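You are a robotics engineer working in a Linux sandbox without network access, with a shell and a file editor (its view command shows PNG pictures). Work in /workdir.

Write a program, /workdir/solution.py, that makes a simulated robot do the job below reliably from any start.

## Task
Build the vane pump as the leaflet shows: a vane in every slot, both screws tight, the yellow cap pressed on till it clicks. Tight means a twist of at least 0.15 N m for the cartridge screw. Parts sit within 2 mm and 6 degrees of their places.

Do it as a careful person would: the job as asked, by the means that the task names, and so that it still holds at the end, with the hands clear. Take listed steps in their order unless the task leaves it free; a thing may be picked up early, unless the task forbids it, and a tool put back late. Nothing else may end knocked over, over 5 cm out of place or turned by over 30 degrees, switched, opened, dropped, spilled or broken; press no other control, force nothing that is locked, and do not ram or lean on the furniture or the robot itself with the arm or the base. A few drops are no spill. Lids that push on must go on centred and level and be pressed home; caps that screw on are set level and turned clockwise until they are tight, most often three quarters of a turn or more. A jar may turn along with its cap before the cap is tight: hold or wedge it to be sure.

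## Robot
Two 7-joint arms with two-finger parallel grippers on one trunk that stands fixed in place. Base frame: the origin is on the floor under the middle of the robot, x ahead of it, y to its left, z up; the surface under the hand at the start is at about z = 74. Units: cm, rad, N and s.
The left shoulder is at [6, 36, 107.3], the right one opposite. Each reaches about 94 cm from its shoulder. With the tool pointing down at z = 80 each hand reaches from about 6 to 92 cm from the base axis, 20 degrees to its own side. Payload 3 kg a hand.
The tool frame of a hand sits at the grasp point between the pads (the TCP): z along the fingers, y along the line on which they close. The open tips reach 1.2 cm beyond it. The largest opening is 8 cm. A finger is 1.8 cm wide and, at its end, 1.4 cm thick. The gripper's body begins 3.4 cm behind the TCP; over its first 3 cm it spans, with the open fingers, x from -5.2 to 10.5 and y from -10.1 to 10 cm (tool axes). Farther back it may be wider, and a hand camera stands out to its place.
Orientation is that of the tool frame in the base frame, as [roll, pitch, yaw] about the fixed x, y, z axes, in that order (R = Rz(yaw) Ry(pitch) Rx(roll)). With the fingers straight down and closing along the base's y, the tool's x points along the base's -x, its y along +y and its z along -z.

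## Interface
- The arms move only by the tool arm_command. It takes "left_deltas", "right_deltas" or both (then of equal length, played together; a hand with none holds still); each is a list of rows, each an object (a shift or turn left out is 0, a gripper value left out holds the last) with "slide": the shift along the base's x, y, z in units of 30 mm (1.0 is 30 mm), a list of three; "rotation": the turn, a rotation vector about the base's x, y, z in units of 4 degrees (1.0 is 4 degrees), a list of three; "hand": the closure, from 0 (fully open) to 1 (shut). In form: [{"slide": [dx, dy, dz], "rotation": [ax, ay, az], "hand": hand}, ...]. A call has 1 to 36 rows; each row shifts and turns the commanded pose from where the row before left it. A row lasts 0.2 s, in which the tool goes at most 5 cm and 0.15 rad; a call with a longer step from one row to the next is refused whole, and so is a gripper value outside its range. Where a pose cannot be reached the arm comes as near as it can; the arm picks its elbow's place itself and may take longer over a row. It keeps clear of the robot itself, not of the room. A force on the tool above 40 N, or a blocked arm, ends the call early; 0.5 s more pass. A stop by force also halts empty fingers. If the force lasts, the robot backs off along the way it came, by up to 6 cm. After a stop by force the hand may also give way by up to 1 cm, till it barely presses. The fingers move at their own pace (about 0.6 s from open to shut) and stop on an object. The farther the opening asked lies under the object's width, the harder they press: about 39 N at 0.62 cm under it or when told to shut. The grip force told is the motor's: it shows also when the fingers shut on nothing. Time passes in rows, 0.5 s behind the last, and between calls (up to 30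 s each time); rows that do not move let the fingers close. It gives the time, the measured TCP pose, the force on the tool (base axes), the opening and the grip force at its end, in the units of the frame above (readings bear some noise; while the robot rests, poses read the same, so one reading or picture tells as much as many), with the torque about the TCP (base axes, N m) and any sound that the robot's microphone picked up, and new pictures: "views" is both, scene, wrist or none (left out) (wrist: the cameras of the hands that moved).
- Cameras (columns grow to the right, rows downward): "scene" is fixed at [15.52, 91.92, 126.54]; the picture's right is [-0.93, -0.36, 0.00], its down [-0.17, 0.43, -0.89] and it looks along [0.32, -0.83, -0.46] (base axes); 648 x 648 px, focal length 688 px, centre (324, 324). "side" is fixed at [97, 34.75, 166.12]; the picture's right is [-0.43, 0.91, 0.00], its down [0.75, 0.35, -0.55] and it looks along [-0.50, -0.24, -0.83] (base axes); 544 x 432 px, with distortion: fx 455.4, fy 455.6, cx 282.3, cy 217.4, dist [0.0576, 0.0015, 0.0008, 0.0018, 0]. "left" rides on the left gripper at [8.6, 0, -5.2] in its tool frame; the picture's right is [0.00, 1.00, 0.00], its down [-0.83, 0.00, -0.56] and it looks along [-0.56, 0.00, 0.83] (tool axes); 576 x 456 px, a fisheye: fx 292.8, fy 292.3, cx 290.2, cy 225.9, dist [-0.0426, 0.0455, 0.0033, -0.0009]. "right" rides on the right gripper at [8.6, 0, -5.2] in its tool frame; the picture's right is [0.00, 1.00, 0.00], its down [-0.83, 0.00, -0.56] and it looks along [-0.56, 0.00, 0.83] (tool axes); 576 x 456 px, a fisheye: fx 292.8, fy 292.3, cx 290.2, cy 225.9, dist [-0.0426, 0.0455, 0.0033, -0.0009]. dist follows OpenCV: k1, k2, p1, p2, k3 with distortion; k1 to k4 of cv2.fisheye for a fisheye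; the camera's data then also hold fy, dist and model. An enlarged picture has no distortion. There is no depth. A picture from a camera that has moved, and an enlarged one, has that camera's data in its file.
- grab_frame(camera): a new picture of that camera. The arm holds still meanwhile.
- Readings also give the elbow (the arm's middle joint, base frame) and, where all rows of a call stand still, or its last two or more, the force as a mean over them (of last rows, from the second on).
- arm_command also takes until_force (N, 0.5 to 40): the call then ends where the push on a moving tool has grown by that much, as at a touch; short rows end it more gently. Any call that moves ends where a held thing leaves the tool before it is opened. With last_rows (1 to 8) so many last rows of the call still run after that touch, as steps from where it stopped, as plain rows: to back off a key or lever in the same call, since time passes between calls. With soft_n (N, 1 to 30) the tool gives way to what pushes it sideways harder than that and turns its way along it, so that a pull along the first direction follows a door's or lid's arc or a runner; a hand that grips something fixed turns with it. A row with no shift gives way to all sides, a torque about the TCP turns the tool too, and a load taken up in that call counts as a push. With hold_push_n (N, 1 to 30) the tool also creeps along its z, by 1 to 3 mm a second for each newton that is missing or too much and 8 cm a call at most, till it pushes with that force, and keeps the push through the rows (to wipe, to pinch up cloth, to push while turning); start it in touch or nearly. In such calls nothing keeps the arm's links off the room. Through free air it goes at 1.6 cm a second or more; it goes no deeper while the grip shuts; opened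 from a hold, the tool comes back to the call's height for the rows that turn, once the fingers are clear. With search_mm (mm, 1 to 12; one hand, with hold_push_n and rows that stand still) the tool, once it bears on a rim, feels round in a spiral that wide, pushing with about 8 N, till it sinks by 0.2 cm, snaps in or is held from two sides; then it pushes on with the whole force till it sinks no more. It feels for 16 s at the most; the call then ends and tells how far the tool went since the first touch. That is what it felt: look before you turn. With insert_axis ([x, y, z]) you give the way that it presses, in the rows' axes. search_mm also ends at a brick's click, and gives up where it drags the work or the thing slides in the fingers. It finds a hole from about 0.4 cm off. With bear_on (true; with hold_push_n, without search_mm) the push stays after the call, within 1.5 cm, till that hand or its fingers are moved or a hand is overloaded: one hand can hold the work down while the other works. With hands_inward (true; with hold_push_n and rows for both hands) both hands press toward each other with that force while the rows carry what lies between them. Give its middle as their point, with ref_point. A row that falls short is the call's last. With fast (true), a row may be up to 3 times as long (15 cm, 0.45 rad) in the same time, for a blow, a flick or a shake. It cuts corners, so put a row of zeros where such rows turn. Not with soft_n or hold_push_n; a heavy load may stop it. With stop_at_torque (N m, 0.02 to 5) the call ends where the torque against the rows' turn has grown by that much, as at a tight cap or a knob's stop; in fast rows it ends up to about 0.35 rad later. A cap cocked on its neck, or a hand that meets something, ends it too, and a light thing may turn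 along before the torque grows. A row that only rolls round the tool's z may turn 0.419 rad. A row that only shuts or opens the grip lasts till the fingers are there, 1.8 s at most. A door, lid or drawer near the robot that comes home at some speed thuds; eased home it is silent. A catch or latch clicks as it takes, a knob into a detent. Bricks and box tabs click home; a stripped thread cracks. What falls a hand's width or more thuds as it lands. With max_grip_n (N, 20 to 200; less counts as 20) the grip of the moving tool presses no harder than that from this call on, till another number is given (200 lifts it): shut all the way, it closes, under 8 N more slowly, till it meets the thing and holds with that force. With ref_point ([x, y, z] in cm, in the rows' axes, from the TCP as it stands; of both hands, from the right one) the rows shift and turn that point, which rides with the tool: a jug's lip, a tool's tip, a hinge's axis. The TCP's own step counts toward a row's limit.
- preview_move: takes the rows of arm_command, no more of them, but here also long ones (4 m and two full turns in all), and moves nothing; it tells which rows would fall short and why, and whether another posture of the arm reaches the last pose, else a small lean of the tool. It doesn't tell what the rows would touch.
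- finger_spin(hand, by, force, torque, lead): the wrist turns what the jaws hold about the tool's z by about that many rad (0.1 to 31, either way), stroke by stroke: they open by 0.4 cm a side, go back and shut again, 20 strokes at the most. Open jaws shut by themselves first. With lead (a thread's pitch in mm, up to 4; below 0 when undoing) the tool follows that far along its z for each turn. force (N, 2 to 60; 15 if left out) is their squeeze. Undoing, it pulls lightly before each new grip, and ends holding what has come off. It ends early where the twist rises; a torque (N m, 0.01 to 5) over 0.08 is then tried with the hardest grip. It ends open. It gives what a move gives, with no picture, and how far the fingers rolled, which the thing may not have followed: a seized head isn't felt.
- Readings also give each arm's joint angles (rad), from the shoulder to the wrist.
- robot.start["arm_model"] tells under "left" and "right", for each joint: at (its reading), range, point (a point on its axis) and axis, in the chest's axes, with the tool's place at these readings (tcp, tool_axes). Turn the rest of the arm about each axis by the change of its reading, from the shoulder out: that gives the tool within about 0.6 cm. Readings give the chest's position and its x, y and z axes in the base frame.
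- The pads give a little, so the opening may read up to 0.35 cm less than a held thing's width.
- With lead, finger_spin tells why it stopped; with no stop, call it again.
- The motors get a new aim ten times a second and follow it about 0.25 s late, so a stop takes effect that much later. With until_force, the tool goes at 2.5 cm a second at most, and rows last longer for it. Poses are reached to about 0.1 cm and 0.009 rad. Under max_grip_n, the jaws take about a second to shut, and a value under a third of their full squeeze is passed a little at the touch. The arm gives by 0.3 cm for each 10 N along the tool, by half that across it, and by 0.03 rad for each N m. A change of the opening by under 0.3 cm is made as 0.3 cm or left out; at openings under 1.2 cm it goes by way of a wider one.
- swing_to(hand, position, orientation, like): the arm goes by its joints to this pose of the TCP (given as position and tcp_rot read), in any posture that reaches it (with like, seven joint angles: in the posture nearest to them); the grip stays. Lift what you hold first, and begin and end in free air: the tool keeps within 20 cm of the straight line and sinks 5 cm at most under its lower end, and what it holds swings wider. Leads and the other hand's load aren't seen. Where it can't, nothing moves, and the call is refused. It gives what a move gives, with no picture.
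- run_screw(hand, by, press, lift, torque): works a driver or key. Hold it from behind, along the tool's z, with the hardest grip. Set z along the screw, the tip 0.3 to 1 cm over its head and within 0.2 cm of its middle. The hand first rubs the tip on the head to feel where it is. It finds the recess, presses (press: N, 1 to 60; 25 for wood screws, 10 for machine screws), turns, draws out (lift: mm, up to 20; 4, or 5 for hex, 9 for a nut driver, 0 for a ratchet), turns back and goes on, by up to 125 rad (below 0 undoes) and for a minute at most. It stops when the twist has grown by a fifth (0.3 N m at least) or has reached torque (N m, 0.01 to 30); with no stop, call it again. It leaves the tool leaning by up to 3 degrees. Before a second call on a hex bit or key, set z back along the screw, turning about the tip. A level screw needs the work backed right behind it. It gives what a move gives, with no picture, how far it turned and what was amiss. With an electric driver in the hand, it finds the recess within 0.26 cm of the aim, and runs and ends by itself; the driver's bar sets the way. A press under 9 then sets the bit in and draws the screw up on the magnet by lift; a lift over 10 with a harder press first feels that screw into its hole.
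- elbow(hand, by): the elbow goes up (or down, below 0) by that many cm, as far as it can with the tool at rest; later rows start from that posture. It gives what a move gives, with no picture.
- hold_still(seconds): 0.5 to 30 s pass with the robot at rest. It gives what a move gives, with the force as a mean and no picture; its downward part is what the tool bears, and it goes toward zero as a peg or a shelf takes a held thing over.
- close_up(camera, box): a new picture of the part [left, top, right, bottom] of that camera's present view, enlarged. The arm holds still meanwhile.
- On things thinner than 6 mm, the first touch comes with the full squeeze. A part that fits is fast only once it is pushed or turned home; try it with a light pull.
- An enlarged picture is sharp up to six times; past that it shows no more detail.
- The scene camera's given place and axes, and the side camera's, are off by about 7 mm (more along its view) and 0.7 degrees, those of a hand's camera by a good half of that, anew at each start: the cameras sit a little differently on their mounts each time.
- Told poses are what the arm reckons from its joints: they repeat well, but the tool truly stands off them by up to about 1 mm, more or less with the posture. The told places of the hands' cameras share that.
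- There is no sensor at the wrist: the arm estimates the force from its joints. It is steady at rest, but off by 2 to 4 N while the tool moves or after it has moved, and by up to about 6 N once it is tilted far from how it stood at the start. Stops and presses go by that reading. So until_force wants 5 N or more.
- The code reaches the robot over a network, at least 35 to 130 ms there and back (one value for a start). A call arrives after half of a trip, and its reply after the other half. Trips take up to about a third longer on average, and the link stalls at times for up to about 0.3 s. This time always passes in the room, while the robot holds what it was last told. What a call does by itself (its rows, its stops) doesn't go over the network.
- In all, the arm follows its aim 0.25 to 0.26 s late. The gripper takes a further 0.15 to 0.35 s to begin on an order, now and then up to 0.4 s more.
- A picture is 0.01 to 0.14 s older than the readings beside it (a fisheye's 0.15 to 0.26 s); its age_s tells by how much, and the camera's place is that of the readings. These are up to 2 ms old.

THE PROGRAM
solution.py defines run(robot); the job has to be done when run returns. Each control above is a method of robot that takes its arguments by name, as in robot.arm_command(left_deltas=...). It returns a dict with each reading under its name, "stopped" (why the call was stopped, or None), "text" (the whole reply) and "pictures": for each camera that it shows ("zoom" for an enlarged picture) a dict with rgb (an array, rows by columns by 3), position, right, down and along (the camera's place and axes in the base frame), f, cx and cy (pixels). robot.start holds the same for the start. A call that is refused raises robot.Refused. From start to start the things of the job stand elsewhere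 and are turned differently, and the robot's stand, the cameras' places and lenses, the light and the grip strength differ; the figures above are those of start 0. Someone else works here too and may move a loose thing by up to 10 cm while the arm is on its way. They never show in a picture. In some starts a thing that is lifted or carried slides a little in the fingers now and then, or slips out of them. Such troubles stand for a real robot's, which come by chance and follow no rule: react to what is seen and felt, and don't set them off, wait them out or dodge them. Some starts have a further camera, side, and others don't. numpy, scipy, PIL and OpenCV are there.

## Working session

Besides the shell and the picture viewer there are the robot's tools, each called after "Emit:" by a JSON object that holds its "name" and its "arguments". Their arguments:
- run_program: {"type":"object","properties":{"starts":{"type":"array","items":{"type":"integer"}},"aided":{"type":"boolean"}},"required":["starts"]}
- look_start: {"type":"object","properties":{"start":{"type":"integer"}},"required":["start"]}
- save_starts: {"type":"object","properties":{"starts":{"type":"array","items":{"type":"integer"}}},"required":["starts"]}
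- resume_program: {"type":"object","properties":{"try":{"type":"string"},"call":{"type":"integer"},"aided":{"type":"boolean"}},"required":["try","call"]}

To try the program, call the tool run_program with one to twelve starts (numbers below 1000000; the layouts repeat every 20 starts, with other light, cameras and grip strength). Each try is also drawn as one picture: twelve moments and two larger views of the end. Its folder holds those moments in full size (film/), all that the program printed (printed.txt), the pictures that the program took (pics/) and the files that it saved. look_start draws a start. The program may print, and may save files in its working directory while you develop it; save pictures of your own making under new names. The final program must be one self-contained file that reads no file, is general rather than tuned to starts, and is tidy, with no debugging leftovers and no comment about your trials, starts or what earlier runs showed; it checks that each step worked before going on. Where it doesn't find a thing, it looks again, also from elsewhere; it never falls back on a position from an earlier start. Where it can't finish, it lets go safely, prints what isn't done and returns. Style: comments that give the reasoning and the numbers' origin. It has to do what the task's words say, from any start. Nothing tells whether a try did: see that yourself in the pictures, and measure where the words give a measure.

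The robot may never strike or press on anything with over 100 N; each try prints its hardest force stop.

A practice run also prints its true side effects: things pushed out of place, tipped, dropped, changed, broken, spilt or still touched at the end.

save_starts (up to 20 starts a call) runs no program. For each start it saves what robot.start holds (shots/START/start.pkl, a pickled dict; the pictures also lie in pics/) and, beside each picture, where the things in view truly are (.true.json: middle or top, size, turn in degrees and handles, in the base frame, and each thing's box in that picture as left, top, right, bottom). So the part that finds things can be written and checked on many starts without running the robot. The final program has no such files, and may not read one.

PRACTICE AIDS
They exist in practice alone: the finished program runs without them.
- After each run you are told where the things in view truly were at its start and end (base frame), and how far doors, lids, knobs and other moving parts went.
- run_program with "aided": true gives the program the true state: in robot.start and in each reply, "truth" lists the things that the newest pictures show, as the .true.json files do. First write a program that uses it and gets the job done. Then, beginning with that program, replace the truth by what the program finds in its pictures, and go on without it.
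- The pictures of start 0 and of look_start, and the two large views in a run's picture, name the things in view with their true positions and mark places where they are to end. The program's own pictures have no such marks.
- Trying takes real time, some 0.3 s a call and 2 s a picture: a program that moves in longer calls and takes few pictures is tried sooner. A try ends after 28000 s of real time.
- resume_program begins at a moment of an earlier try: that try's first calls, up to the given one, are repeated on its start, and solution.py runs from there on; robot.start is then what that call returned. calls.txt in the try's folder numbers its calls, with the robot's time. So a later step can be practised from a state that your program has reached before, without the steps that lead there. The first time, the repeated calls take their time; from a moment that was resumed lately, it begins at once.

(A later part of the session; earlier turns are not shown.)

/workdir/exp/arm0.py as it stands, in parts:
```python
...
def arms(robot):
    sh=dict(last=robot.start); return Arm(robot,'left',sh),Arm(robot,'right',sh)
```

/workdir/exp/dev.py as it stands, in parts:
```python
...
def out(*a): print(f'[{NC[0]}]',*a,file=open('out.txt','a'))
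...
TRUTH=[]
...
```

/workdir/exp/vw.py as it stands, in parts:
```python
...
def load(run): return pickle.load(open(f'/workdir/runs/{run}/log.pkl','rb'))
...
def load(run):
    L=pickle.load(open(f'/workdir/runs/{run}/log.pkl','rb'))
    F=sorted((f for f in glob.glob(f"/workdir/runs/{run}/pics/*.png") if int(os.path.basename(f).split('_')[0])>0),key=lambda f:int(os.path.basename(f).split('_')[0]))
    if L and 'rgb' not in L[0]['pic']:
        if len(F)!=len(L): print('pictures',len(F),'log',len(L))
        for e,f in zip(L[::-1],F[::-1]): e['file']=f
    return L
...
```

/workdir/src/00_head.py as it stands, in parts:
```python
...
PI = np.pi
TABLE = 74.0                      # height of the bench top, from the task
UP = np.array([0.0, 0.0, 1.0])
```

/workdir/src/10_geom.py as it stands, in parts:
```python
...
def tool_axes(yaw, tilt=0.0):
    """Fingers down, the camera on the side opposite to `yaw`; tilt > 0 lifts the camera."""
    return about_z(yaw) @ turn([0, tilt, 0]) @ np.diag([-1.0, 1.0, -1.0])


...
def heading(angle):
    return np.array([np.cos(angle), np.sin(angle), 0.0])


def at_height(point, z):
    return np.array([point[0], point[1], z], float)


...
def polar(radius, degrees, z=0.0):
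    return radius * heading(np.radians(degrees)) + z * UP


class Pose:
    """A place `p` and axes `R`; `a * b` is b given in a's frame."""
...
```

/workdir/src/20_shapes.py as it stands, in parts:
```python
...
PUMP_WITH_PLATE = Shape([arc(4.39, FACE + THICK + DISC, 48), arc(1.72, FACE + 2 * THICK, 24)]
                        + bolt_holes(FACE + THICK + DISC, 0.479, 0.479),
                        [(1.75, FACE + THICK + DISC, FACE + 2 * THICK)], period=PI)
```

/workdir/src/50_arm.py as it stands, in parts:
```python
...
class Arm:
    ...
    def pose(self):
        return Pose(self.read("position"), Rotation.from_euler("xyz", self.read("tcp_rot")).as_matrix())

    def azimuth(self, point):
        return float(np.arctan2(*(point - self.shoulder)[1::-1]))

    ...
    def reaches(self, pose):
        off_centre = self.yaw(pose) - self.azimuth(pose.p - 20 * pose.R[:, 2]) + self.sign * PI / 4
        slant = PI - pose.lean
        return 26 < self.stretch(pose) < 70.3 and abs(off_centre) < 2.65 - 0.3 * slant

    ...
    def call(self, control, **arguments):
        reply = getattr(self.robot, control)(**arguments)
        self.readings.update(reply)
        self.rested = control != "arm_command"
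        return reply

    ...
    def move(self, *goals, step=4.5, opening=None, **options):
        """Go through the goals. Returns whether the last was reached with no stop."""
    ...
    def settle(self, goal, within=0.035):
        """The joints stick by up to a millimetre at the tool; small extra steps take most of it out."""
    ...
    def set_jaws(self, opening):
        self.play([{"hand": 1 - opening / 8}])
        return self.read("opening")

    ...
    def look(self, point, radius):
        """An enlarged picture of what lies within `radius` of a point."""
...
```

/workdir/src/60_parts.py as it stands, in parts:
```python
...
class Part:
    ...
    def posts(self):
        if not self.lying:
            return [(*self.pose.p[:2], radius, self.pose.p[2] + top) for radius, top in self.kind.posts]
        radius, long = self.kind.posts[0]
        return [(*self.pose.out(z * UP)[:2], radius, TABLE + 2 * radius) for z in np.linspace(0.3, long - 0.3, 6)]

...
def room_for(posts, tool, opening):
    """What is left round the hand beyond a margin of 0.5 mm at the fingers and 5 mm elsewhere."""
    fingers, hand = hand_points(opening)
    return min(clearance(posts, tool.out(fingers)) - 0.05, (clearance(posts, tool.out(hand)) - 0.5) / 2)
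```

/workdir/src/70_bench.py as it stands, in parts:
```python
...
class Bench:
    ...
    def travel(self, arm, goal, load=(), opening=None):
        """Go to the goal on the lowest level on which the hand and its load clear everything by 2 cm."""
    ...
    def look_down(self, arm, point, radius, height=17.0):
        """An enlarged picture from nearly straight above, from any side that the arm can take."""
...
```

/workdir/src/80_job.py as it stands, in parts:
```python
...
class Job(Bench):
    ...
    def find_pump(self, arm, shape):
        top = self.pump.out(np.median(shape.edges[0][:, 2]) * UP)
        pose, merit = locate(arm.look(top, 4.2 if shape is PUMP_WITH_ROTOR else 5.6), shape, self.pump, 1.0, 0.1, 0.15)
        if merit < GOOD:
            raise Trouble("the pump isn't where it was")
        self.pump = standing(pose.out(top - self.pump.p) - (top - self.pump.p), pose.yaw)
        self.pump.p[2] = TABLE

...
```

```bash
cd /workdir && cat mk.py exp/dev.py exp/off.py exp/x1.py
```

```text
#!/usr/bin/env python3
"mk.py [-r RUN STEP] [-e exp/file.py] [-l LAST] | --final : builds solution.py"
import sys,glob,pickle,base64,zlib
a=sys.argv[1:]; s=''.join(open(f).read() for f in sorted(glob.glob('/workdir/src/[0-9]*.py')))
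if '--final' not in a:
    s+=open('/workdir/exp/dev.py').read()
    if '-r' in a:
        i=a.index('-r'); b=pickle.load(open(f'/workdir/runs/{a[i+1]}/states.pkl','rb'))[int(a[i+2])]
        s+=f'RESUME={base64.b64encode(b)!r}\n'; print('resume try',a[i+1],'call',pickle.loads(zlib.decompress(b))['call'])
    if '-l' in a: s+=f"LAST={a[a.index('-l')+1]}\n"
    if '-e' in a: s+=open(a[a.index('-e')+1]).read()
compile(s,'solution.py','exec'); open('/workdir/solution.py','w').write(s)


# ======== development hooks
import pickle, time, base64, traceback, zlib
np.set_printoptions(precision=2,suppress=True,linewidth=200)
LOG=[]; NC=[0]; T0=time.time()
def out(*a): print(f'[{NC[0]}]',*a,file=open('out.txt','a'))
class Spy:
    def __init__(s,r): s._r=r; s.start=r.start; s.Refused=r.Refused
    def __getattr__(s,n):
        f=getattr(s._r,n)
        def g(**k):
            NC[0]+=1; r=f(**k)
            if 'truth' in r: TRUTH[:]=r['truth']['things'] if isinstance(r['truth'],dict) else r['truth']
            return r
        return g
TRUTH=[]
def fp(p): return f"{p.p} y{np.degrees(p.yaw):.1f} l{np.degrees(p.lean):.1f}"
def hook(owner,name,after):
    f=owner[name] if isinstance(owner,dict) else getattr(owner,name)
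    def g(*a,**k):
        r=f(*a,**k); after(r,*a,**k); return r
    owner.__setitem__(name,g) if isinstance(owner,dict) else setattr(owner,name,g)
def _call(r,a,control,**k):
    if control in('close_up','grab_frame') or control=='hold_still' and k['seconds']==.5: return
    p=a.pose(); rows=k.get(a.side+'_deltas',[])
    opt={x:y for x,y in k.items() if not x.endswith('_deltas')}
    ex=[x for x in r['text'].split('\n') if not x.startswith(('left','right','chest','time_s','stopped in'))]
    out(f"   {a.side[0]} {control[:4]} n{len(rows)} {opt or ''} t={r['time_s']} p={p.p} e={p.p-a.aim.p} r={np.round(1000*turn_between(a.aim.R,p.R)).astype(int)} F={a.read('ft_force')} Tz={a.read('ft_torque')[2]} o={a.read('opening')} g={a.read('gripper_force')}"+(f" STOP {r['stopped'][:150]}" if r['stopped'] else '')+(f" >>{ex}" if ex else ''))
def _view(v,a,pic):
    v.n=NC[0]; LOG.append(dict(n=NC[0],tag='',h=a.side,pose=(v.tool.p,v.tool.R),pic={k:x for k,x in pic.items() if k!='rgb'},open=v.opening,mount=a.mount.copy(),fits=[]))
    v.log=LOG[-1]
def sname(sh): return next((k for k,x in globals().items() if x is sh),'?')
def _loc(r,v,sh,g,*a,**k):
    v.log['fits'].append((sname(sh),(g.p,g.R),(r[0].p,r[0].R),r[1])); out(f" locate#{v.n} {sname(sh)} {fp(r[0])} d={r[0].p-g.p} q={r[1]:.2f}")
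def _held(r,v,sh,g):
    v.log['fits'].append((sname(sh),(g.p,g.R),(r[0].p,r[0].R),r[1])); out(f" held#{v.n} {sname(sh)} d={(r[0].p-g.p)@v.tool.R} r={np.degrees(turn_between(g.R,r[0].R)@v.tool.R)} q={r[1]:.2f} "+tr(sh,g))
def tr(sh,g):
    if not TRUTH: return ''
    h={PIN:1.9,VANE:1.1,RING:1.1,ROTOR:1.1,PLATE:1.1}.get(sh,0); c=g.out(h*UP); t=min(TRUTH,key=lambda t:np.linalg.norm(t['centre']-c))
    return f"TRUE {t['name']} d={np.array(t['centre'])-c} yaw {t['yaw']} vs {np.degrees(g.yaw):.0f} tilt {t['tilt']}"
hook(Arm,'call',_call); hook(Arm,'view',_view); hook(globals(),'locate',_loc); hook(globals(),'locate_held',_held)
hook(globals(),'fit_mount',lambda r,vs,*a: out(' mount',np.round(vs[0].mount[:3],2),np.round(1000*vs[0].mount[3:]),fp(r[0]),round(r[1],3)))
hook(globals(),'sort_out',lambda r,*a: out(' stock',' '.join(f"{s.kind}({s.pose.p[0]:.1f},{s.pose.p[1]:.1f}){s.score:.2f}" for s in r)))
hook(globals(),'find_leaflet',lambda r,*a: out(' leaflet',r and fp(r)))
hook(Job,'plan',lambda r,j,part,*a,**k: len(a)<3 and out(' plan',part.name,r and f"{r.arm.side} pick yaw {r.arm.yaw(r.grip.tool):.2f} tilt {PI-r.grip.tool.lean:.2f} put yaw {r.arm.yaw(r.goal*r.held.inverse()):.2f} tilt {PI-(r.goal*r.held.inverse()).lean:.2f}"))
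_ti=Trouble.__init__
def _t(s,*a): _ti(s,*a); out('TROUBLE',*a)
Trouble.__init__=_t
def pk(x):
    if isinstance(x,Pose): return ('Pose',x.p,x.R)
    if isinstance(x,Part): return ('Part',{k:pk(v) for k,v in x.__dict__.items() if k!='kind'})
    if isinstance(x,Spot): return ('Spot',[pk(v) for v in x])
    if isinstance(x,(list,tuple)): return ('L' if isinstance(x,list) else 'T',[pk(v) for v in x])
    return ('V',x)
def up(x):
    if x[0]=='Pose': return Pose(x[1],x[2])
    if x[0]=='Part':
        p=Part.__new__(Part); p.__dict__.update({k:up(v) for k,v in x[1].items()}); p.kind=KINDS[p.name]; return p
    if x[0]=='Spot': return Spot(*[up(v) for v in x[1]])
    if x[0] in'LT': return (list if x[0]=='L' else tuple)(up(v) for v in x[1])
    return x[1]
STATES={}
def snap(job,i):
    d={k:pk(v) for k,v in job.__dict__.items() if k not in('readings','arms','views')}
    STATES[i]=pickle.dumps(dict(call=NC[0],i=i,job=d,readings={k:v for k,v in job.readings.items() if k not in('pictures','truth')},arms=[(a.mount.copy(),a.aim.p,a.aim.R,a.lens and {**a.lens,'rgb':a.lens['rgb'].shape}) for a in job.arms]))
def restore(robot,blob):
    S=pickle.loads(zlib.decompress(base64.b64decode(blob))); robot.start={**S['readings'],**{k:v for k,v in robot.start.items() if k.startswith(('left_','right_'))}}
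    job=Job(robot); job.__dict__.update({k:up(v) for k,v in S['job'].items()}); NC[0]=S['call']
    for a,(m,p,R,l) in zip(job.arms,S['arms']): a.mount[:]=m; a.aim=Pose(p,R); a.lens=l and {**l,'rgb':np.zeros(l['rgb'],np.uint8)}
    return job,S['i']
def run(robot):
    robot=Spy(robot)
    job,first=restore(robot,RESUME) if RESUME else (Job(robot),0)
    try:
        if EXPERIMENT: return EXPERIMENT(job)
        for i,st in list(enumerate(job.steps()))[first:LAST]:
            snap(job,i); out(f'=== step {i}',st[0].__name__,st[1] if len(st)>1 else '',f"sim {job.readings['time_s']} real {time.time()-T0:.0f}")
            job.persist(*st) if hasattr(job,'persist') else st[0](*st[1:])
        snap(job,i+1)
        out('=== END',f"sim {job.readings['time_s']} real {time.time()-T0:.0f}")
        if LAST is None and hasattr(job,'finish'): job.finish()
    except Exception:
        out('CRASH',traceback.format_exc()[-900:]); print('FAILED',traceback.format_exc()[-200:])
    finally:
        pickle.dump(LOG,open('log.pkl','wb')); pickle.dump({k:zlib.compress(v) for k,v in STATES.items()},open('states.pkl','wb'))
RESUME=None; EXPERIMENT=None; LAST=None
import sys,pickle,zlib,base64,os
exec(open('/workdir/exp/vw.py').read())
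_src=open('/workdir/exp/dev.py').read()
exec(_src[_src.index('def pk(x)'):_src.index('def run(robot)')]); NC=[0]
class R0: start={}
def state(run,i):
    b=pickle.load(open(f'/workdir/runs/{run}/states.pkl','rb'))[i]
    return restore(R0(),base64.b64encode(b))[0]
def plot(job,extra=(),f='/workdir/m1.png',S=8):
    im=np.full((70*S,130*S,3),255,np.uint8); u=lambda p:(int((65-p[1])*S),int((90-p[0])*S))
    for x,y,r,t in job.posts(): cv2.circle(im,u((x,y)),int(r*S),(120,120,120),1)
    for p in extra: cv2.circle(im,u(p),2,(0,0,255),-1)
    cv2.imwrite(f,im)
def EXPERIMENT(job):
    arm=job.arms[1]; a=114
    P=job.pump.out(polar(3.6,a,0)); rad=job.pump.yaw+np.radians(a)
    yaw=min((rad,rad+PI),key=lambda y:abs(arm.yaw(Pose(P+8*UP,tool_axes(y)))-arm.azimuth(P)))
    T=lambda z,d=0: Pose(at_height(P,z),tool_axes(yaw+d))
    job.travel(arm,T(88),opening=2.1); job.find_pump(arm,PUMP_WITH_PLATE); P=job.pump.out(polar(3.6,a,0))
    top=82.2; S=.5
    arm.move(T(top+2,S),opening=1.85); arm.move(T(top+.6,S),step=.5,until_force=8); arm.settle(T(top+.6,S))
    def tr():
        arm.look(at_height(P,top),2)
        out([(t['name'][:5],t['centre'],t['yaw']) for t in TRUTH if 'screw' in t['name'] or 'body' in t['name']])
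    tr(); z=top+.6
    roll=lambda a,dz=0:{'rotation':[0,0,np.degrees(a)/4],'slide':[0,0,dz/3]}
    for k in range(10):
        arm.play(([{'hand':1}]+[roll(-2*S/3,-.02/3)]*3+[{},{'hand':1-1.85/8}]+[roll(2*S/3)]*3+[{}])*3); z-=.06
        if k in(0,4,9): tr()
    for k in range(20):
        arm.aim=T(z,S)
        arm.set_jaws(0)
        r=arm.play([roll(-2*S/5,-.004)]*5,stop_at_torque=.25); z-=.02*(z>82.0)
        arm.aim=arm.pose()
        arm.set_jaws(1.85); arm.move(T(z,S))
        if k>6 and k%2: tr()
    arm.move(T(85)); arm.set_jaws(0); arm.move(T(83.6)); arm.move(T(82),step=.3,until_force=6); out('top',arm.pose().p[2]-TIP)
    arm.move(T(88)); tr()
```

View /workdir/start0/pics/000_scene.png

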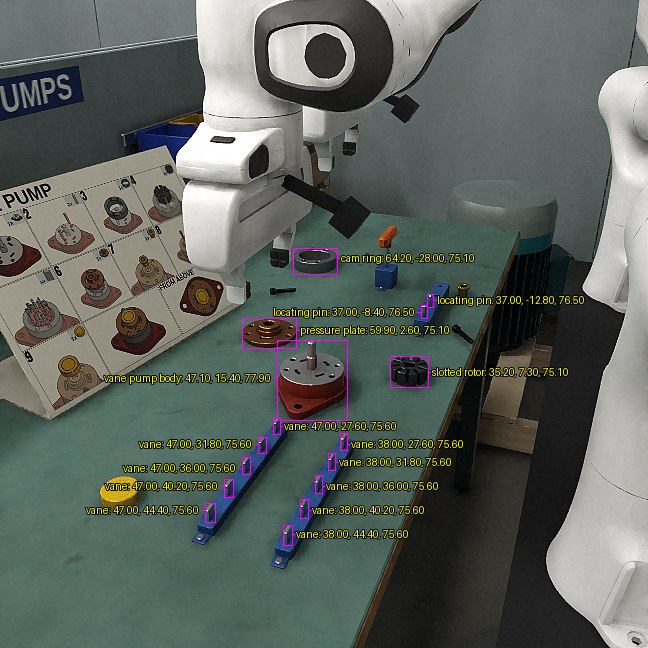

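```bash
cd /workdir && ls runs/020_start3 && cat runs/020_start3/printed.txt | head -20 && python3 - <<'E'
import json,glob
for s in range(20):
    seen={}
    for f in glob.glob(f'shots/{s}/pics/*.true.json'):
        d=json.load(open(f)); d=d['things'] if isinstance(d,dict) else d
        for t in d:
            if 'key' in t['name'] or 'body' in t['name'] or 'screw' in t['name']: seen[t['name']+str(t.get('centre'))]=t
    print(s,[{k:v for k,v in t.items() if k not in('box',)} for t in seen.values() if 'key' in t['name']])
E
cat summ.py | head -30; cat exp/vw.py see.py st.sh lg.sh
```

```text
calls.txt
film
film.png
log.pkl
out.txt
pics
printed.txt
solution.py
states.pkl
0 []
1 []
2 []
3 []
4 []
5 []
6 []
7 []
8 []
9 []
10 []
11 []
12 []
13 []
14 []
15 []
16 []
17 []
18 []
19 []
import json,glob,pickle
import numpy as np
for s in range(20):
    d={}
    for f in glob.glob(f'shots/{s}/pics/*.true.json'):
        for t in json.load(open(f))['things']:
            d[(t['name'],tuple(t['centre']))]=t
    print('start',s)
    v=[k[1] for k in d if k[0]=='vane']
    for k,t in sorted(d.items()):
        if k[0]!='vane': print('   ',t['name'],t['centre'],t['size'],t['yaw'],t['tilt'], {a:b for a,b in t.items() if a not in('name','centre','size','yaw','tilt','box','foot_top_z')})
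    print('    vanes',len(v),sorted(v)[0],sorted(v)[-1])
    st=pickle.load(open(f'shots/{s}/start.pkl','rb'))
    print('   ',st['left_position'],st['right_position'],st['chest position'] if 'chest position' in st else '', list(st['pictures']))
print(st.keys())
print({k:v for k,v in st.items() if k!='pictures'})
print({k:{a:(b if a!='rgb' else b.shape) for a,b in v.items()} for k,v in st['pictures'].items()})
import sys,pickle,glob,time,os
for f in sorted(glob.glob('/workdir/src/[0-9]*.py')): exec(compile(open(f).read(),f,'exec'))
np.set_printoptions(precision=3,suppress=True,linewidth=170)
MR=np.array([-.407,.08,.285,.0048,.0011,.0037])
def V(e,m=None):
    v=View(e['pic'],Pose(*e['pose']),e.get('mount',np.zeros(6)) if m is None else m,e.get('open',8)); v.tag=e['tag']; v.h=e['h']; v.e=e; return v
def load(run): return pickle.load(open(f'/workdir/runs/{run}/log.pkl','rb'))
def show(ims,cols,f='/workdir/m1.png',size=None):
    if size: ims=[cv2.resize(i,(size,size*i.shape[0]//i.shape[1]),interpolation=cv2.INTER_AREA) for i in ims]
    h=max(i.shape[0] for i in ims);w=max(i.shape[1] for i in ims)
    M=np.zeros((h*((len(ims)+cols-1)//cols),w*cols,3),np.uint8)
    for k,i in enumerate(ims): M[k//cols*h:k//cols*h+i.shape[0],k%cols*w:k%cols*w+i.shape[1]]=i if i.ndim==3 else i[...,None]
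    cv2.imwrite(f,M[...,::-1])
def draw(v,shape=None,pose=None,txt='',gam=.75,im=None,col=(0,255,0)):
    if im is None: im=(255*(v.rgb/255.)**gam).astype(np.uint8)
    if shape is not None:
        for u in v.project(pose.out(shape.seen(v,pose)[:,:3])): cv2.circle(im,(int(u[0]*16),int(u[1]*16)),20,col,-1,cv2.LINE_AA,4)
    cv2.putText(im,txt,(5,24),0,.8,(255,255,0),2)
    return im
def load(run):
    L=pickle.load(open(f'/workdir/runs/{run}/log.pkl','rb'))
    F=sorted((f for f in glob.glob(f"/workdir/runs/{run}/pics/*.png") if int(os.path.basename(f).split('_')[0])>0),key=lambda f:int(os.path.basename(f).split('_')[0]))
    if L and 'rgb' not in L[0]['pic']:
        if len(F)!=len(L): print('pictures',len(F),'log',len(L))
        for e,f in zip(L[::-1],F[::-1]): e['file']=f
    return L
_V=V
def V(e,m=None):
    if 'rgb' not in e['pic']: e=dict(e,pic=dict(e['pic'],rgb=cv2.imread(e['file'])[...,::-1].copy()))
    return _V(e,m)
#!/usr/bin/env python3
"see.py RUN COLS SIZE n1 n2 a-b ... : logged pictures with their fits -> m1.png (red guess with -g)"
exec(open('/workdir/exp/vw.py').read())
a=[x for x in sys.argv[1:] if x not in('-g','-n')]; L=load(a[0]); N=[]
for x in a[3:]: N+=range(int(x.split('-')[0]),int(x.split('-')[-1])+1)
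ims=[]
for e in L:
    if e['n'] in N:
        v=V(e); im=draw(v,txt=str(e['n'])+' '+' '.join(f'{f[3]:.2f}' for f in e['fits']))
        for sh,g,p,q in e['fits'] if '-n' not in sys.argv else ():
            if sh in globals():
                if '-g' in sys.argv: draw(v,globals()[sh],Pose(*g),im=im,col=(255,0,0))
                draw(v,globals()[sh],Pose(*p),im=im)
        ims.append(im)
show(ims,int(a[1]),size=int(a[2]))
#!/bin/bash
# st.sh PREFIX [regex] : short log of runs
for r in runs/$1*; do echo "## $r"; grep -v '^\[[0-9]*\]    ' $r/out.txt | grep -E "${2:-TROUBLE|mount|CRASH|Error|END}" | cut -c1-${3:-170}; done
#!/bin/bash
cat runs/$1*/out.txt | sed -E 's/stopped in row ([0-9]+) \((left|right) hand\): the force on the tool changed by as.*/touch \1/; s/stopped in row [0-9]+ \((left|right) hand\): //; s/; the commanded pose is now the measured one//; s/ +/ /g; s/arm_ //; s/.until_force.: /uf/' | awk -v a=${2:-0} -v b=${3:-99999} '{n=substr($1,2)+0; if(n>=a&&n<=b||$1!~/^\[/)print}' | uniq | cut -c1-${4:-260}
```

```bash
cd /workdir && cat > exp/x2.py <<'E'
def EXPERIMENT(job):
    arm=job.arms[1]
    h=np.array([p for p in job.fixtures if p[2]==1.3]); K=at_height(h[2],TABLE); yaw=np.arctan2(*(h[4]-h[0])[1::-1])
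    out('key',K,np.degrees(yaw))
    job.look_down(arm,K+10*UP,5)
    az=arm.azimuth(K)
    for y in (yaw,yaw+PI/2,yaw+PI,yaw-PI/2):
        for tilt,back,z in ((0,0,14),(0,9,12)):
            t=Pose(K+z*UP-back*heading(y),tool_axes(y,tilt))
            if arm.reaches(t) and room_for(job.posts(),t,8)>0:
                job.travel(arm,t,opening=8); arm.look(K+6*UP,6.5); 
                out(y,[t for t in TRUTH if 'key' in t['name']])
    P=job.pump.out(polar(3.6,114,8.2))
    job.look_down(arm,P,1.5,height=11)
E
./mk.py -r 018_start3 18 -e exp/x2.py
```

```text
resume try 018_start3 call 473
```

Emit:
{"name": "resume_program", "arguments": {"try": "018_start3", "call": 473, "aided": true}}

```text
start 3: the program ran to its end; ended at 719 s after 29 calls; force stops 0; side effects: none; picture: runs/021_start3/film.png
truly, at the start (base frame, cm): vane pump body middle [38.1, 1.6, 77.9], turned -20.0 degrees; locating pin middle [32.0, -18.4, 76.5], turned -90.0 degrees; locating pin middle [32.0, -22.8, 76.5], turned -90.0 degrees; cam ring middle [58.5, -33.7, 75.1], turned -153.0 degrees; slotted rotor middle [54.0, 15.0, 75.1], turned -4.0 degrees; vane middle [33.0, 17.6, 75.6], turned -90.0 degrees; vane middle [33.0, 21.8, 75.6], turned -90.0 degrees; vane middle [33.0, 26.0, 75.6], turned -90.0 degrees; vane middle [33.0, 30.2, 75.6], turned -90.0 degrees; vane middle [33.0, 34.4, 75.6], turned -90.0 degrees; vane middle [42.0, 17.6, 75.6], turned -90.0 degrees; vane middle [42.0, 21.8, 75.6], turned -90.0 degrees; vane middle [42.0, 26.0, 75.6], turned -90.0 degrees; vane middle [42.0, 30.2, 75.6], turned -90.0 degrees; vane middle [42.0, 34.4, 75.6], turned -90.0 degrees; pressure plate middle [56.1, -15.6, 75.1], turned -110.0 degrees
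truly, at the end (base frame, cm): vane pump body middle [38.2, 1.6, 77.9], turned -20.0 degrees; locating pin middle [35.7, -1.0, 78.4], turned -122.0 degrees; locating pin middle [40.7, 4.2, 78.4], turned -36.0 degrees; cam ring middle [38.2, 1.6, 78.7], turned -21.0 degrees; slotted rotor middle [38.2, 1.6, 78.7], turned -21.0 degrees; vane middle [40.2, 0.8, 78.7], turned -21.0 degrees; pressure plate middle [38.2, 1.6, 80.9], turned -21.0 degrees; flanged bush middle [38.2, 1.6, 81.3], turned 39.0 degrees; cartridge screw middle [38.4, -2.0, 79.8], turned -58.0 degrees; cartridge screw middle [40.0, -23.9, 74.5], turned -12.0 degrees; yellow dust cap middle [58.7, 6.1, 74.6], turned -145.0 degrees; leaflet middle [78.3, 7.0, 87.3], turned -95.0 degrees; orange hex key middle [43.0, -34.0, 79.6], turned -90.0 degrees
```

```bash
cd /workdir && ./lg.sh 021 0 9999 330 | grep -v 'r comm' ; ./see.py 021_start3 4 380 473-520
```

```text
[473] key [ 42.95 -33.89 74. ] 90.13918067535508
[474] l n36 t=679.4 p=[ 25.26 50.59 111. ] e=[ 1.26 -5.41 0. ] r=[ 25 -64 -404] F=[0.0, -0.3, -2.7] Tz=0.05 o=1.8 g=0.1
[475] l n3 t=680.6 p=[ 23.8 55.88 110.93] e=[-0.2 -0.12 -0.07] r=[ 0 -3 4] F=[-1.9, -0.5, -0.7] Tz=0.05 o=1.8 g=0.1
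[476] r n11 t=683.3 p=[ 48.53 -33.63 93.43] e=[-0.09 -0.06 -0.06] r=[ 2 -3 -2] F=[1.3, 1.0, -1.8] Tz=-0.06 o=3.1 g=0.1
[479] r n14 t=688.2 p=[ 42.91 -33.91 87.89] e=[-0.04 -0.02 -0.11] r=[ 3 -2 1] F=[0.9, 1.7, -0.7] Tz=-0.1 o=8.0 g=0.0
[481] 1.573225487834992 [{'name': 'orange hex key', 'centre': [43.0, -34.0, 79.6], 'size': [7.6, 1.6, 10.0], 'yaw': -90.0, 'tilt': 0, 'foot_top_z': [74.6, 84.6]}]
[482] r n5 t=690.9 p=[ 42.95 -42.96 85.91] e=[-0.02 -0.07 -0.09] r=[ 4 -3 1] F=[0.2, -0.4, -0.7] Tz=-0.17 o=8.0 g=0.1
[484] 1.573225487834992 [{'name': 'orange hex key', 'centre': [43.0, -34.0, 79.6], 'size': [7.6, 1.6, 10.0], 'yaw': -90.0, 'tilt': 0, 'foot_top_z': [74.6, 84.6]}]
[485] r n14 t=695.3 p=[ 42.95 -33.9 87.82] e=[ 0. -0.01 -0.18] r=[-4 4 0] F=[1.5, 1.6, -1.8] Tz=-0.11 o=8.0 g=0.1
[487] 3.1440218146298884 [{'name': 'orange hex key', 'centre': [43.0, -34.0, 79.6], 'size': [7.6, 1.6, 10.0], 'yaw': -90.0, 'tilt': 0, 'foot_top_z': [74.6, 84.6]}]
[488] r n4 t=697.8 p=[ 51.92 -33.87 85.94] e=[-0.03 0. -0.06] r=[4 5 0] F=[1.1, -0.5, -0.2] Tz=-0.19 o=8.0 g=0.0
[490] 3.1440218146298884 [{'name': 'orange hex key', 'centre': [43.0, -34.0, 79.6], 'size': [7.6, 1.6, 10.0], 'yaw': -90.0, 'tilt': 0, 'foot_top_z': [74.6, 84.6]}]
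[491] r n36 t=706.6 p=[ 43.08 -33.94 87.84] e=[ 0.13 -0.05 -0.16] r=[-5 6 1] F=[1.1, 0.8, -0.8] Tz=-0.12 o=8.0 g=0.0
[493] 4.714818141424785 [{'name': 'orange hex key', 'centre': [43.0, -34.0, 79.6], 'size': [7.6, 1.6, 10.0], 'yaw': -90.0, 'tilt': 0, 'foot_top_z': [74.6, 84.6]}]
[494] r n5 t=709.3 p=[ 43.11 -24.9 85.86] e=[ 0.18 -0.01 -0.14] r=[-4 2 0] F=[1.0, 0.3, -1.5] Tz=-0.14 o=8.0 g=0.1
[496] 4.714818141424785 [{'name': 'orange hex key', 'centre': [43.0, -34.0, 79.6], 'size': [7.6, 1.6, 10.0], 'yaw': -90.0, 'tilt': 0, 'foot_top_z': [74.6, 84.6]}]
[497] r n14 t=713.8 p=[ 43.04 -33.93 87.87] e=[ 0.09 -0.04 -0.13] r=[-1 -5 6] F=[1.3, -0.5, -1.5] Tz=0.01 o=8.0 g=0.1
[499] 0.0024291610400954955 [{'name': 'orange hex key', 'centre': [43.0, -34.0, 79.6], 'size': [7.6, 1.6, 10.0], 'yaw': -90.0, 'tilt': 0, 'foot_top_z': [74.6, 84.6]}]
[500] r n11 t=717.8 p=[42.41 2.11 85.54] e=[ 0.11 -0. -0.15] r=[-2 -6 -1] F=[1.3, -0.9, -0.5] Tz=-0.07 o=8.0 g=0.1
pictures 10 log 9
```

View /workdir/m1.png

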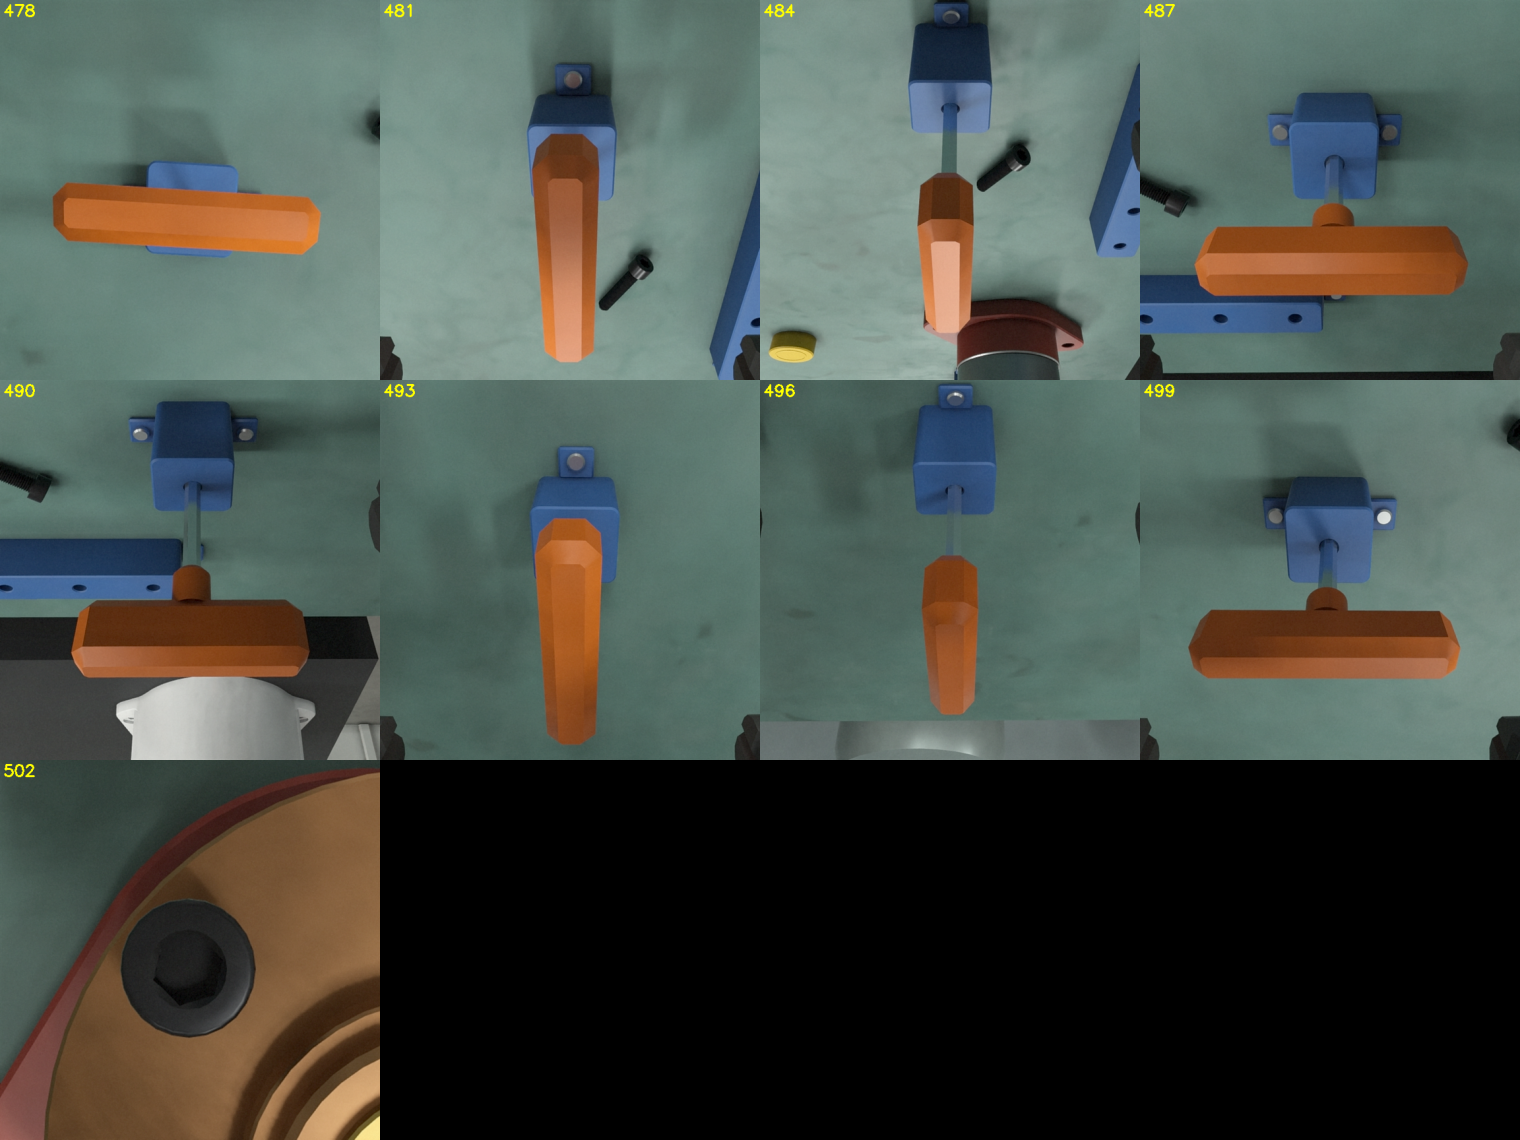

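```bash
cd /workdir && cat > exp/x3.py <<'E'
def EXPERIMENT(job):
    arm=job.arms[1]
    K=np.array([43,-34,74.]); yaw=PI/2
    def tr(P,r=3):
        arm.look(P,r)
        out([(t['name'][:5],t['centre'],t['yaw'],t['tilt']) for t in TRUTH if 'screw' in t['name'] or 'body' in t['name'] or 'key' in t['name']])
    P=job.pump.out(polar(3.6,114,8.2))
    job.travel(arm,Pose(P+8*UP,tool_axes(yaw)),opening=3); job.find_pump(arm,PUMP_WITH_PLATE);  P=job.pump.out(polar(3.6,114,8.2))
    T=lambda z: Pose(at_height(K,z),tool_axes(yaw))
    job.travel(arm,T(90),opening=3)
    arm.move(T(84.05),step=.5,until_force=8); arm.settle(T(84.05)); arm.set_jaws(0)
    G=arm.pose(); long=G.p[2]-74.6
    arm.move(T(89),step=1); arm.move(T(98)); tr(arm.pose().out([0,0,long-1]))
    S=lambda z: Pose(at_height(P,z+long),tool_axes(yaw))
    arm.move(S(88)); arm.move(S(82.9),step=1); arm.settle(S(82.9)); tr(P,2)
    for k in range(3):
        r=arm.call('run_screw',hand='right',by=60,press=10,lift=5,torque=.4); out(r['text']); arm.aim=arm.pose(); tr(P,2)
        if r['stopped']: break
        arm.move(S(83.2)); arm.settle(S(82.7))
    arm.move(S(86)); tr(P,5)
E
./mk.py -r 018_start3 18 -e exp/x3.py
```

```text
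resume try 018_start3 call 473
```

Emit:
{"name": "resume_program", "arguments": {"try": "018_start3", "call": 473, "aided": true}}

```text
start 3: the program ran to its end; ended at 892 s after 38 calls; force stops 0; side effects: vp key is still touched; picture: runs/022_start3/film.png
truly, at the start (base frame, cm): vane pump body middle [38.1, 1.6, 77.9], turned -20.0 degrees; locating pin middle [32.0, -18.4, 76.5], turned -90.0 degrees; locating pin middle [32.0, -22.8, 76.5], turned -90.0 degrees; cam ring middle [58.5, -33.7, 75.1], turned -153.0 degrees; slotted rotor middle [54.0, 15.0, 75.1], turned -4.0 degrees; vane middle [33.0, 17.6, 75.6], turned -90.0 degrees; vane middle [33.0, 21.8, 75.6], turned -90.0 degrees; vane middle [33.0, 26.0, 75.6], turned -90.0 degrees; vane middle [33.0, 30.2, 75.6], turned -90.0 degrees; vane middle [33.0, 34.4, 75.6], turned -90.0 degrees; vane middle [42.0, 17.6, 75.6], turned -90.0 degrees; vane middle [42.0, 21.8, 75.6], turned -90.0 degrees; vane middle [42.0, 26.0, 75.6], turned -90.0 degrees; vane middle [42.0, 30.2, 75.6], turned -90.0 degrees; vane middle [42.0, 34.4, 75.6], turned -90.0 degrees; pressure plate middle [56.1, -15.6, 75.1], turned -110.0 degrees
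truly, at the end (base frame, cm): vane pump body middle [38.2, 1.6, 77.9], turned -20.0 degrees; locating pin middle [35.7, -1.0, 78.4], turned -122.0 degrees; locating pin middle [40.7, 4.2, 78.4], turned -36.0 degrees; cam ring middle [38.2, 1.6, 78.7], turned -21.0 degrees; slotted rotor middle [38.2, 1.6, 78.7], turned -21.0 degrees; vane middle [36.2, 2.3, 78.7], turned -21.0 degrees; vane middle [40.2, 0.8, 78.7], turned -21.0 degrees; pressure plate middle [38.2, 1.6, 80.9], turned -21.0 degrees; flanged bush middle [38.2, 1.6, 81.3], turned 39.0 degrees; cartridge screw middle [38.4, -2.0, 79.0], turned -86.0 degrees; cartridge screw middle [40.0, -23.9, 74.5], turned -12.0 degrees; yellow dust cap middle [58.7, 6.1, 74.6], turned -145.0 degrees; orange hex key middle [38.4, -1.9, 91.0], turned -89.0 degrees; leaflet middle [78.3, 7.0, 87.3], turned -95.0 degrees
```

```bash
cd /workdir && ./lg.sh 022 0 9999 600 | grep -vE '^(left|right|chest|time_s)' ; ./see.py 022_start3 4 380 473-520
```

```text
[474] l n36 t=679.2 p=[ 25.24 50.54 111. ] e=[ 1.24 -5.46 0. ] r=[ 22 -62 -406] F=[0.0, -0.1, -3.1] Tz=0.02 o=1.8 g=0.1
[475] l n3 t=680.4 p=[ 23.87 55.87 110.99] e=[-0.13 -0.13 -0.01] r=[-3 -4 4] F=[0.1, -1.8, -0.7] Tz=0.03 o=1.8 g=0.1
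[476] r n18 t=684.5 p=[38.29 -1.92 90.19] e=[-0.09 0.08 -0.01] r=[ 2 -2 0] F=[1.5, 0.1, -0.5] Tz=-0.01 o=3.1 g=0.1
[478] locate#478 PUMP_WITH_PLATE [38.19 1.71 73.94] y159.0 l0.2 d=[ 0.02 0.11 -0.06] q=0.92
[479] r n10 t=688.2 p=[ 42.93 -33.93 89.98] e=[-0.07 0.07 -0.02] r=[ 4 -2 -2] F=[1.4, 1.8, -1.2] Tz=-0.08 o=3.1 g=0.0
[480] r n12 {uf8} t=691.2 p=[ 42.96 -33.88 83.96] e=[-0.04 0.12 -0.09] r=[ 4 -2 -2] F=[1.3, 1.0, -1.5] Tz=-0.11 o=3.1 g=0.0
[481] r n1 t=692.1 p=[ 43.01 -34.05 84.03] e=[ 0.01 -0.05 -0.02] r=[ 4 -2 -2] F=[1.8, 0.5, -1.1] Tz=-0.11 o=3.1 g=0.0
[482] r n1 t=692.9 p=[ 43. -34.03 84.07] e=[ 0. -0.03 0.02] r=[ 4 -2 -2] F=[2.2, 1.0, -0.8] Tz=-0.09 o=3.1 g=0.1
[483] r n1 t=694.0 p=[ 42.99 -34.03 84.07] e=[-0.01 -0.03 0.02] r=[-4 2 5] F=[2.0, 1.0, -1.2] Tz=-0.19 o=1.57 g=25.0
[484] r n5 t=695.6 p=[ 42.94 -34.01 89.01] e=[-0.06 -0.01 0.01] r=[-2 2 5] F=[1.3, 1.6, -2.3] Tz=-0.19 o=1.57 g=25.5
[485] r n2 t=696.5 p=[ 42.97 -33.95 98.02] e=[-0.03 0.05 0.02] r=[-2 2 5] F=[0.5, -0.1, -3.3] Tz=-0.15 o=1.57 g=25.6
[487] [('vane ', [38.2, 1.6, 77.9], -20.0, 0), ('cartr', [38.4, -2.0, 79.8], -58.0, 0), ('cartr', [40.0, -23.9, 74.5], -12.0, 85), ('orang', [43.0, -33.9, 93.5], -90.0, 0)]
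[488] r n8 t=699.9 p=[38.32 -1.83 97.42] e=[-0.04 0.08 -0.05] r=[-2 2 5] F=[1.6, -0.6, -2.1] Tz=-0.13 o=1.57 g=24.4
[489] r n6 t=701.8 p=[38.32 -1.91 92.36] e=[-0.04 0. -0.01] r=[-2 0 5] F=[1.2, 0.8, -0.8] Tz=-0.09 o=1.57 g=24.7
[490] r n1 t=702.6 p=[38.31 -1.9 92.36] e=[-0.05 0.01 -0.01] r=[-2 2 -3] F=[1.2, 1.0, -0.8] Tz=-0.1 o=1.57 g=25.4
[491] r n1 t=703.4 p=[38.4 -1.92 92.35] e=[ 0.04 -0.01 -0.02] r=[-2 2 -3] F=[1.4, 0.3, -0.8] Tz=-0.02 o=1.57 g=25.0
[492] r n1 t=704.1 p=[38.37 -1.93 92.34] e=[ 0.01 -0.02 -0.03] r=[ 5 -3 5] F=[0.3, -0.2, -1.4] Tz=-0.01 o=1.57 g=24.9
[494] [('vane ', [38.2, 1.6, 77.9], -20.0, 0), ('cartr', [38.4, -2.0, 79.8], -58.0, 0), ('cartr', [40.0, -23.9, 74.5], -12.0, 85), ('orang', [38.4, -1.9, 87.9], -90.0, 1)]
[495] r run_ n0 {'hand': 'right', 'by': 60, 'press': 10, 'lift': 5, 'torque': 0.4} t=770.7 p=[38.38 -2.12 91.56] e=[ 0.02 -0.21 -0.81] r=[ -2 12 -2267] F=[1.4, 0.5, -1.3] Tz=-0.08 o=1.54 g=25.1 >>['turned: 9.669']
[495] time_s: 770.7
turned: 9.669
[496] [('vane ', [38.2, 1.6, 77.9], -20.0, 0), ('cartr', [38.4, -2.0, 79.5], -9.0, 0), ('cartr', [40.0, -23.9, 74.5], -12.0, 85), ('orang', [38.4, -2.1, 87.1], 140.0, 1)]
[497] r n17 t=774.8 p=[38.47 -1.93 92.79] e=[ 0.11 -0.02 0.12] r=[0 1 4] F=[1.6, -0.7, -1.1] Tz=0.15 o=1.57 g=25.6
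[498] r n1 t=775.6 p=[38.33 -1.88 92.24] e=[-0.03 0.03 0.07] r=[0 0 2] F=[1.1, 0.7, -0.7] Tz=0.04 o=1.57 g=24.9
[499] r n1 t=776.4 p=[38.34 -1.88 92.25] e=[-0.02 0.03 0.08] r=[ 0 -1 4] F=[1.0, 0.8, -0.7] Tz=0.01 o=1.57 g=25.1
[500] r n1 t=777.1 p=[38.37 -2.01 92.13] e=[ 0.01 -0.1 -0.04] r=[ 0 -1 4] F=[1.2, 0.4, -0.3] Tz=0.01 o=1.57 g=25.5
[501] r run_ n0 {'hand': 'right', 'by': 60, 'press': 10, 'lift': 5, 'torque': 0.4} t=829.4 p=[38.39 -2.08 91.31] e=[ 0.03 -0.17 -0.86] r=[ -3 5 -2233] F=[1.8, 0.0, -1.9] Tz=-0.03 o=1.54 g=25.0 >>['turned: 13.177']
[501] time_s: 829.4
turned: 13.177
[502] [('vane ', [38.2, 1.6, 77.9], -20.0, 0), ('cartr', [38.4, -2.0, 79.3], -69.0, 0), ('cartr', [40.0, -23.9, 74.5], -12.0, 85), ('orang', [38.4, -2.1, 86.8], 142.0, 0)]
[503] r n16 t=833.2 p=[38.42 -1.87 92.64] e=[ 0.06 0.04 -0.03] r=[-4 8 2] F=[0.6, -0.2, -2.0] Tz=-0.01 o=1.57 g=25.2
[504] r n1 t=834.0 p=[38.27 -1.9 92.29] e=[-0.09 0.01 0.12] r=[ 0 -6 0] F=[1.1, -0.4, -2.1] Tz=-0.12 o=1.57 g=24.9
[505] r n1 t=834.8 p=[38.47 -1.99 92.19] e=[ 0.11 -0.08 0.02] r=[4 4 0] F=[1.3, -0.4, -3.9] Tz=-0.07 o=1.57 g=24.9
[506] r n1 t=835.5 p=[38.26 -1.91 92.18] e=[-0.1 0. 0.01] r=[ 0 -5 0] F=[1.7, 0.1, -3.0] Tz=-0.22 o=1.57 g=24.8
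[507] r run_ n0 {'hand': 'right', 'by': 60, 'press': 10, 'lift': 5, 'torque': 0.4} t=888.0 p=[38.36 -2.04 90.38] e=[-0. -0.13 -1.79] r=[ 7 -4 -1497] F=[2.1, 0.9, -1.2] Tz=-0.12 o=1.57 g=24.9 STOP the twist has grown >>['turned: 12.06', 'stopped: the twist has grown']
[507] time_s: 888.0
turned: 12.06
stopped: the twist has grown
[508] [('vane ', [38.2, 1.6, 77.9], -20.0, 0), ('cartr', [38.4, -2.0, 79.0], -86.0, 0), ('cartr', [40.0, -23.9, 74.5], -12.0, 85), ('orang', [38.4, -2.0, 85.9], -175.0, 0)]
[509] r n11 t=890.9 p=[38.37 -2.01 95.49] e=[ 0.01 -0.1 0.02] r=[-2 4 -5] F=[1.0, 0.5, -1.5] Tz=-0.1 o=1.57 g=25.0
[511] [('vane ', [38.2, 1.6, 77.9], -20.0, 0), ('cartr', [38.4, -2.0, 79.0], -86.0, 0), ('cartr', [40.0, -23.9, 74.5], -12.0, 85), ('orang', [38.4, -1.9, 91.0], -89.0, 0)]
pictures 8 log 7
```

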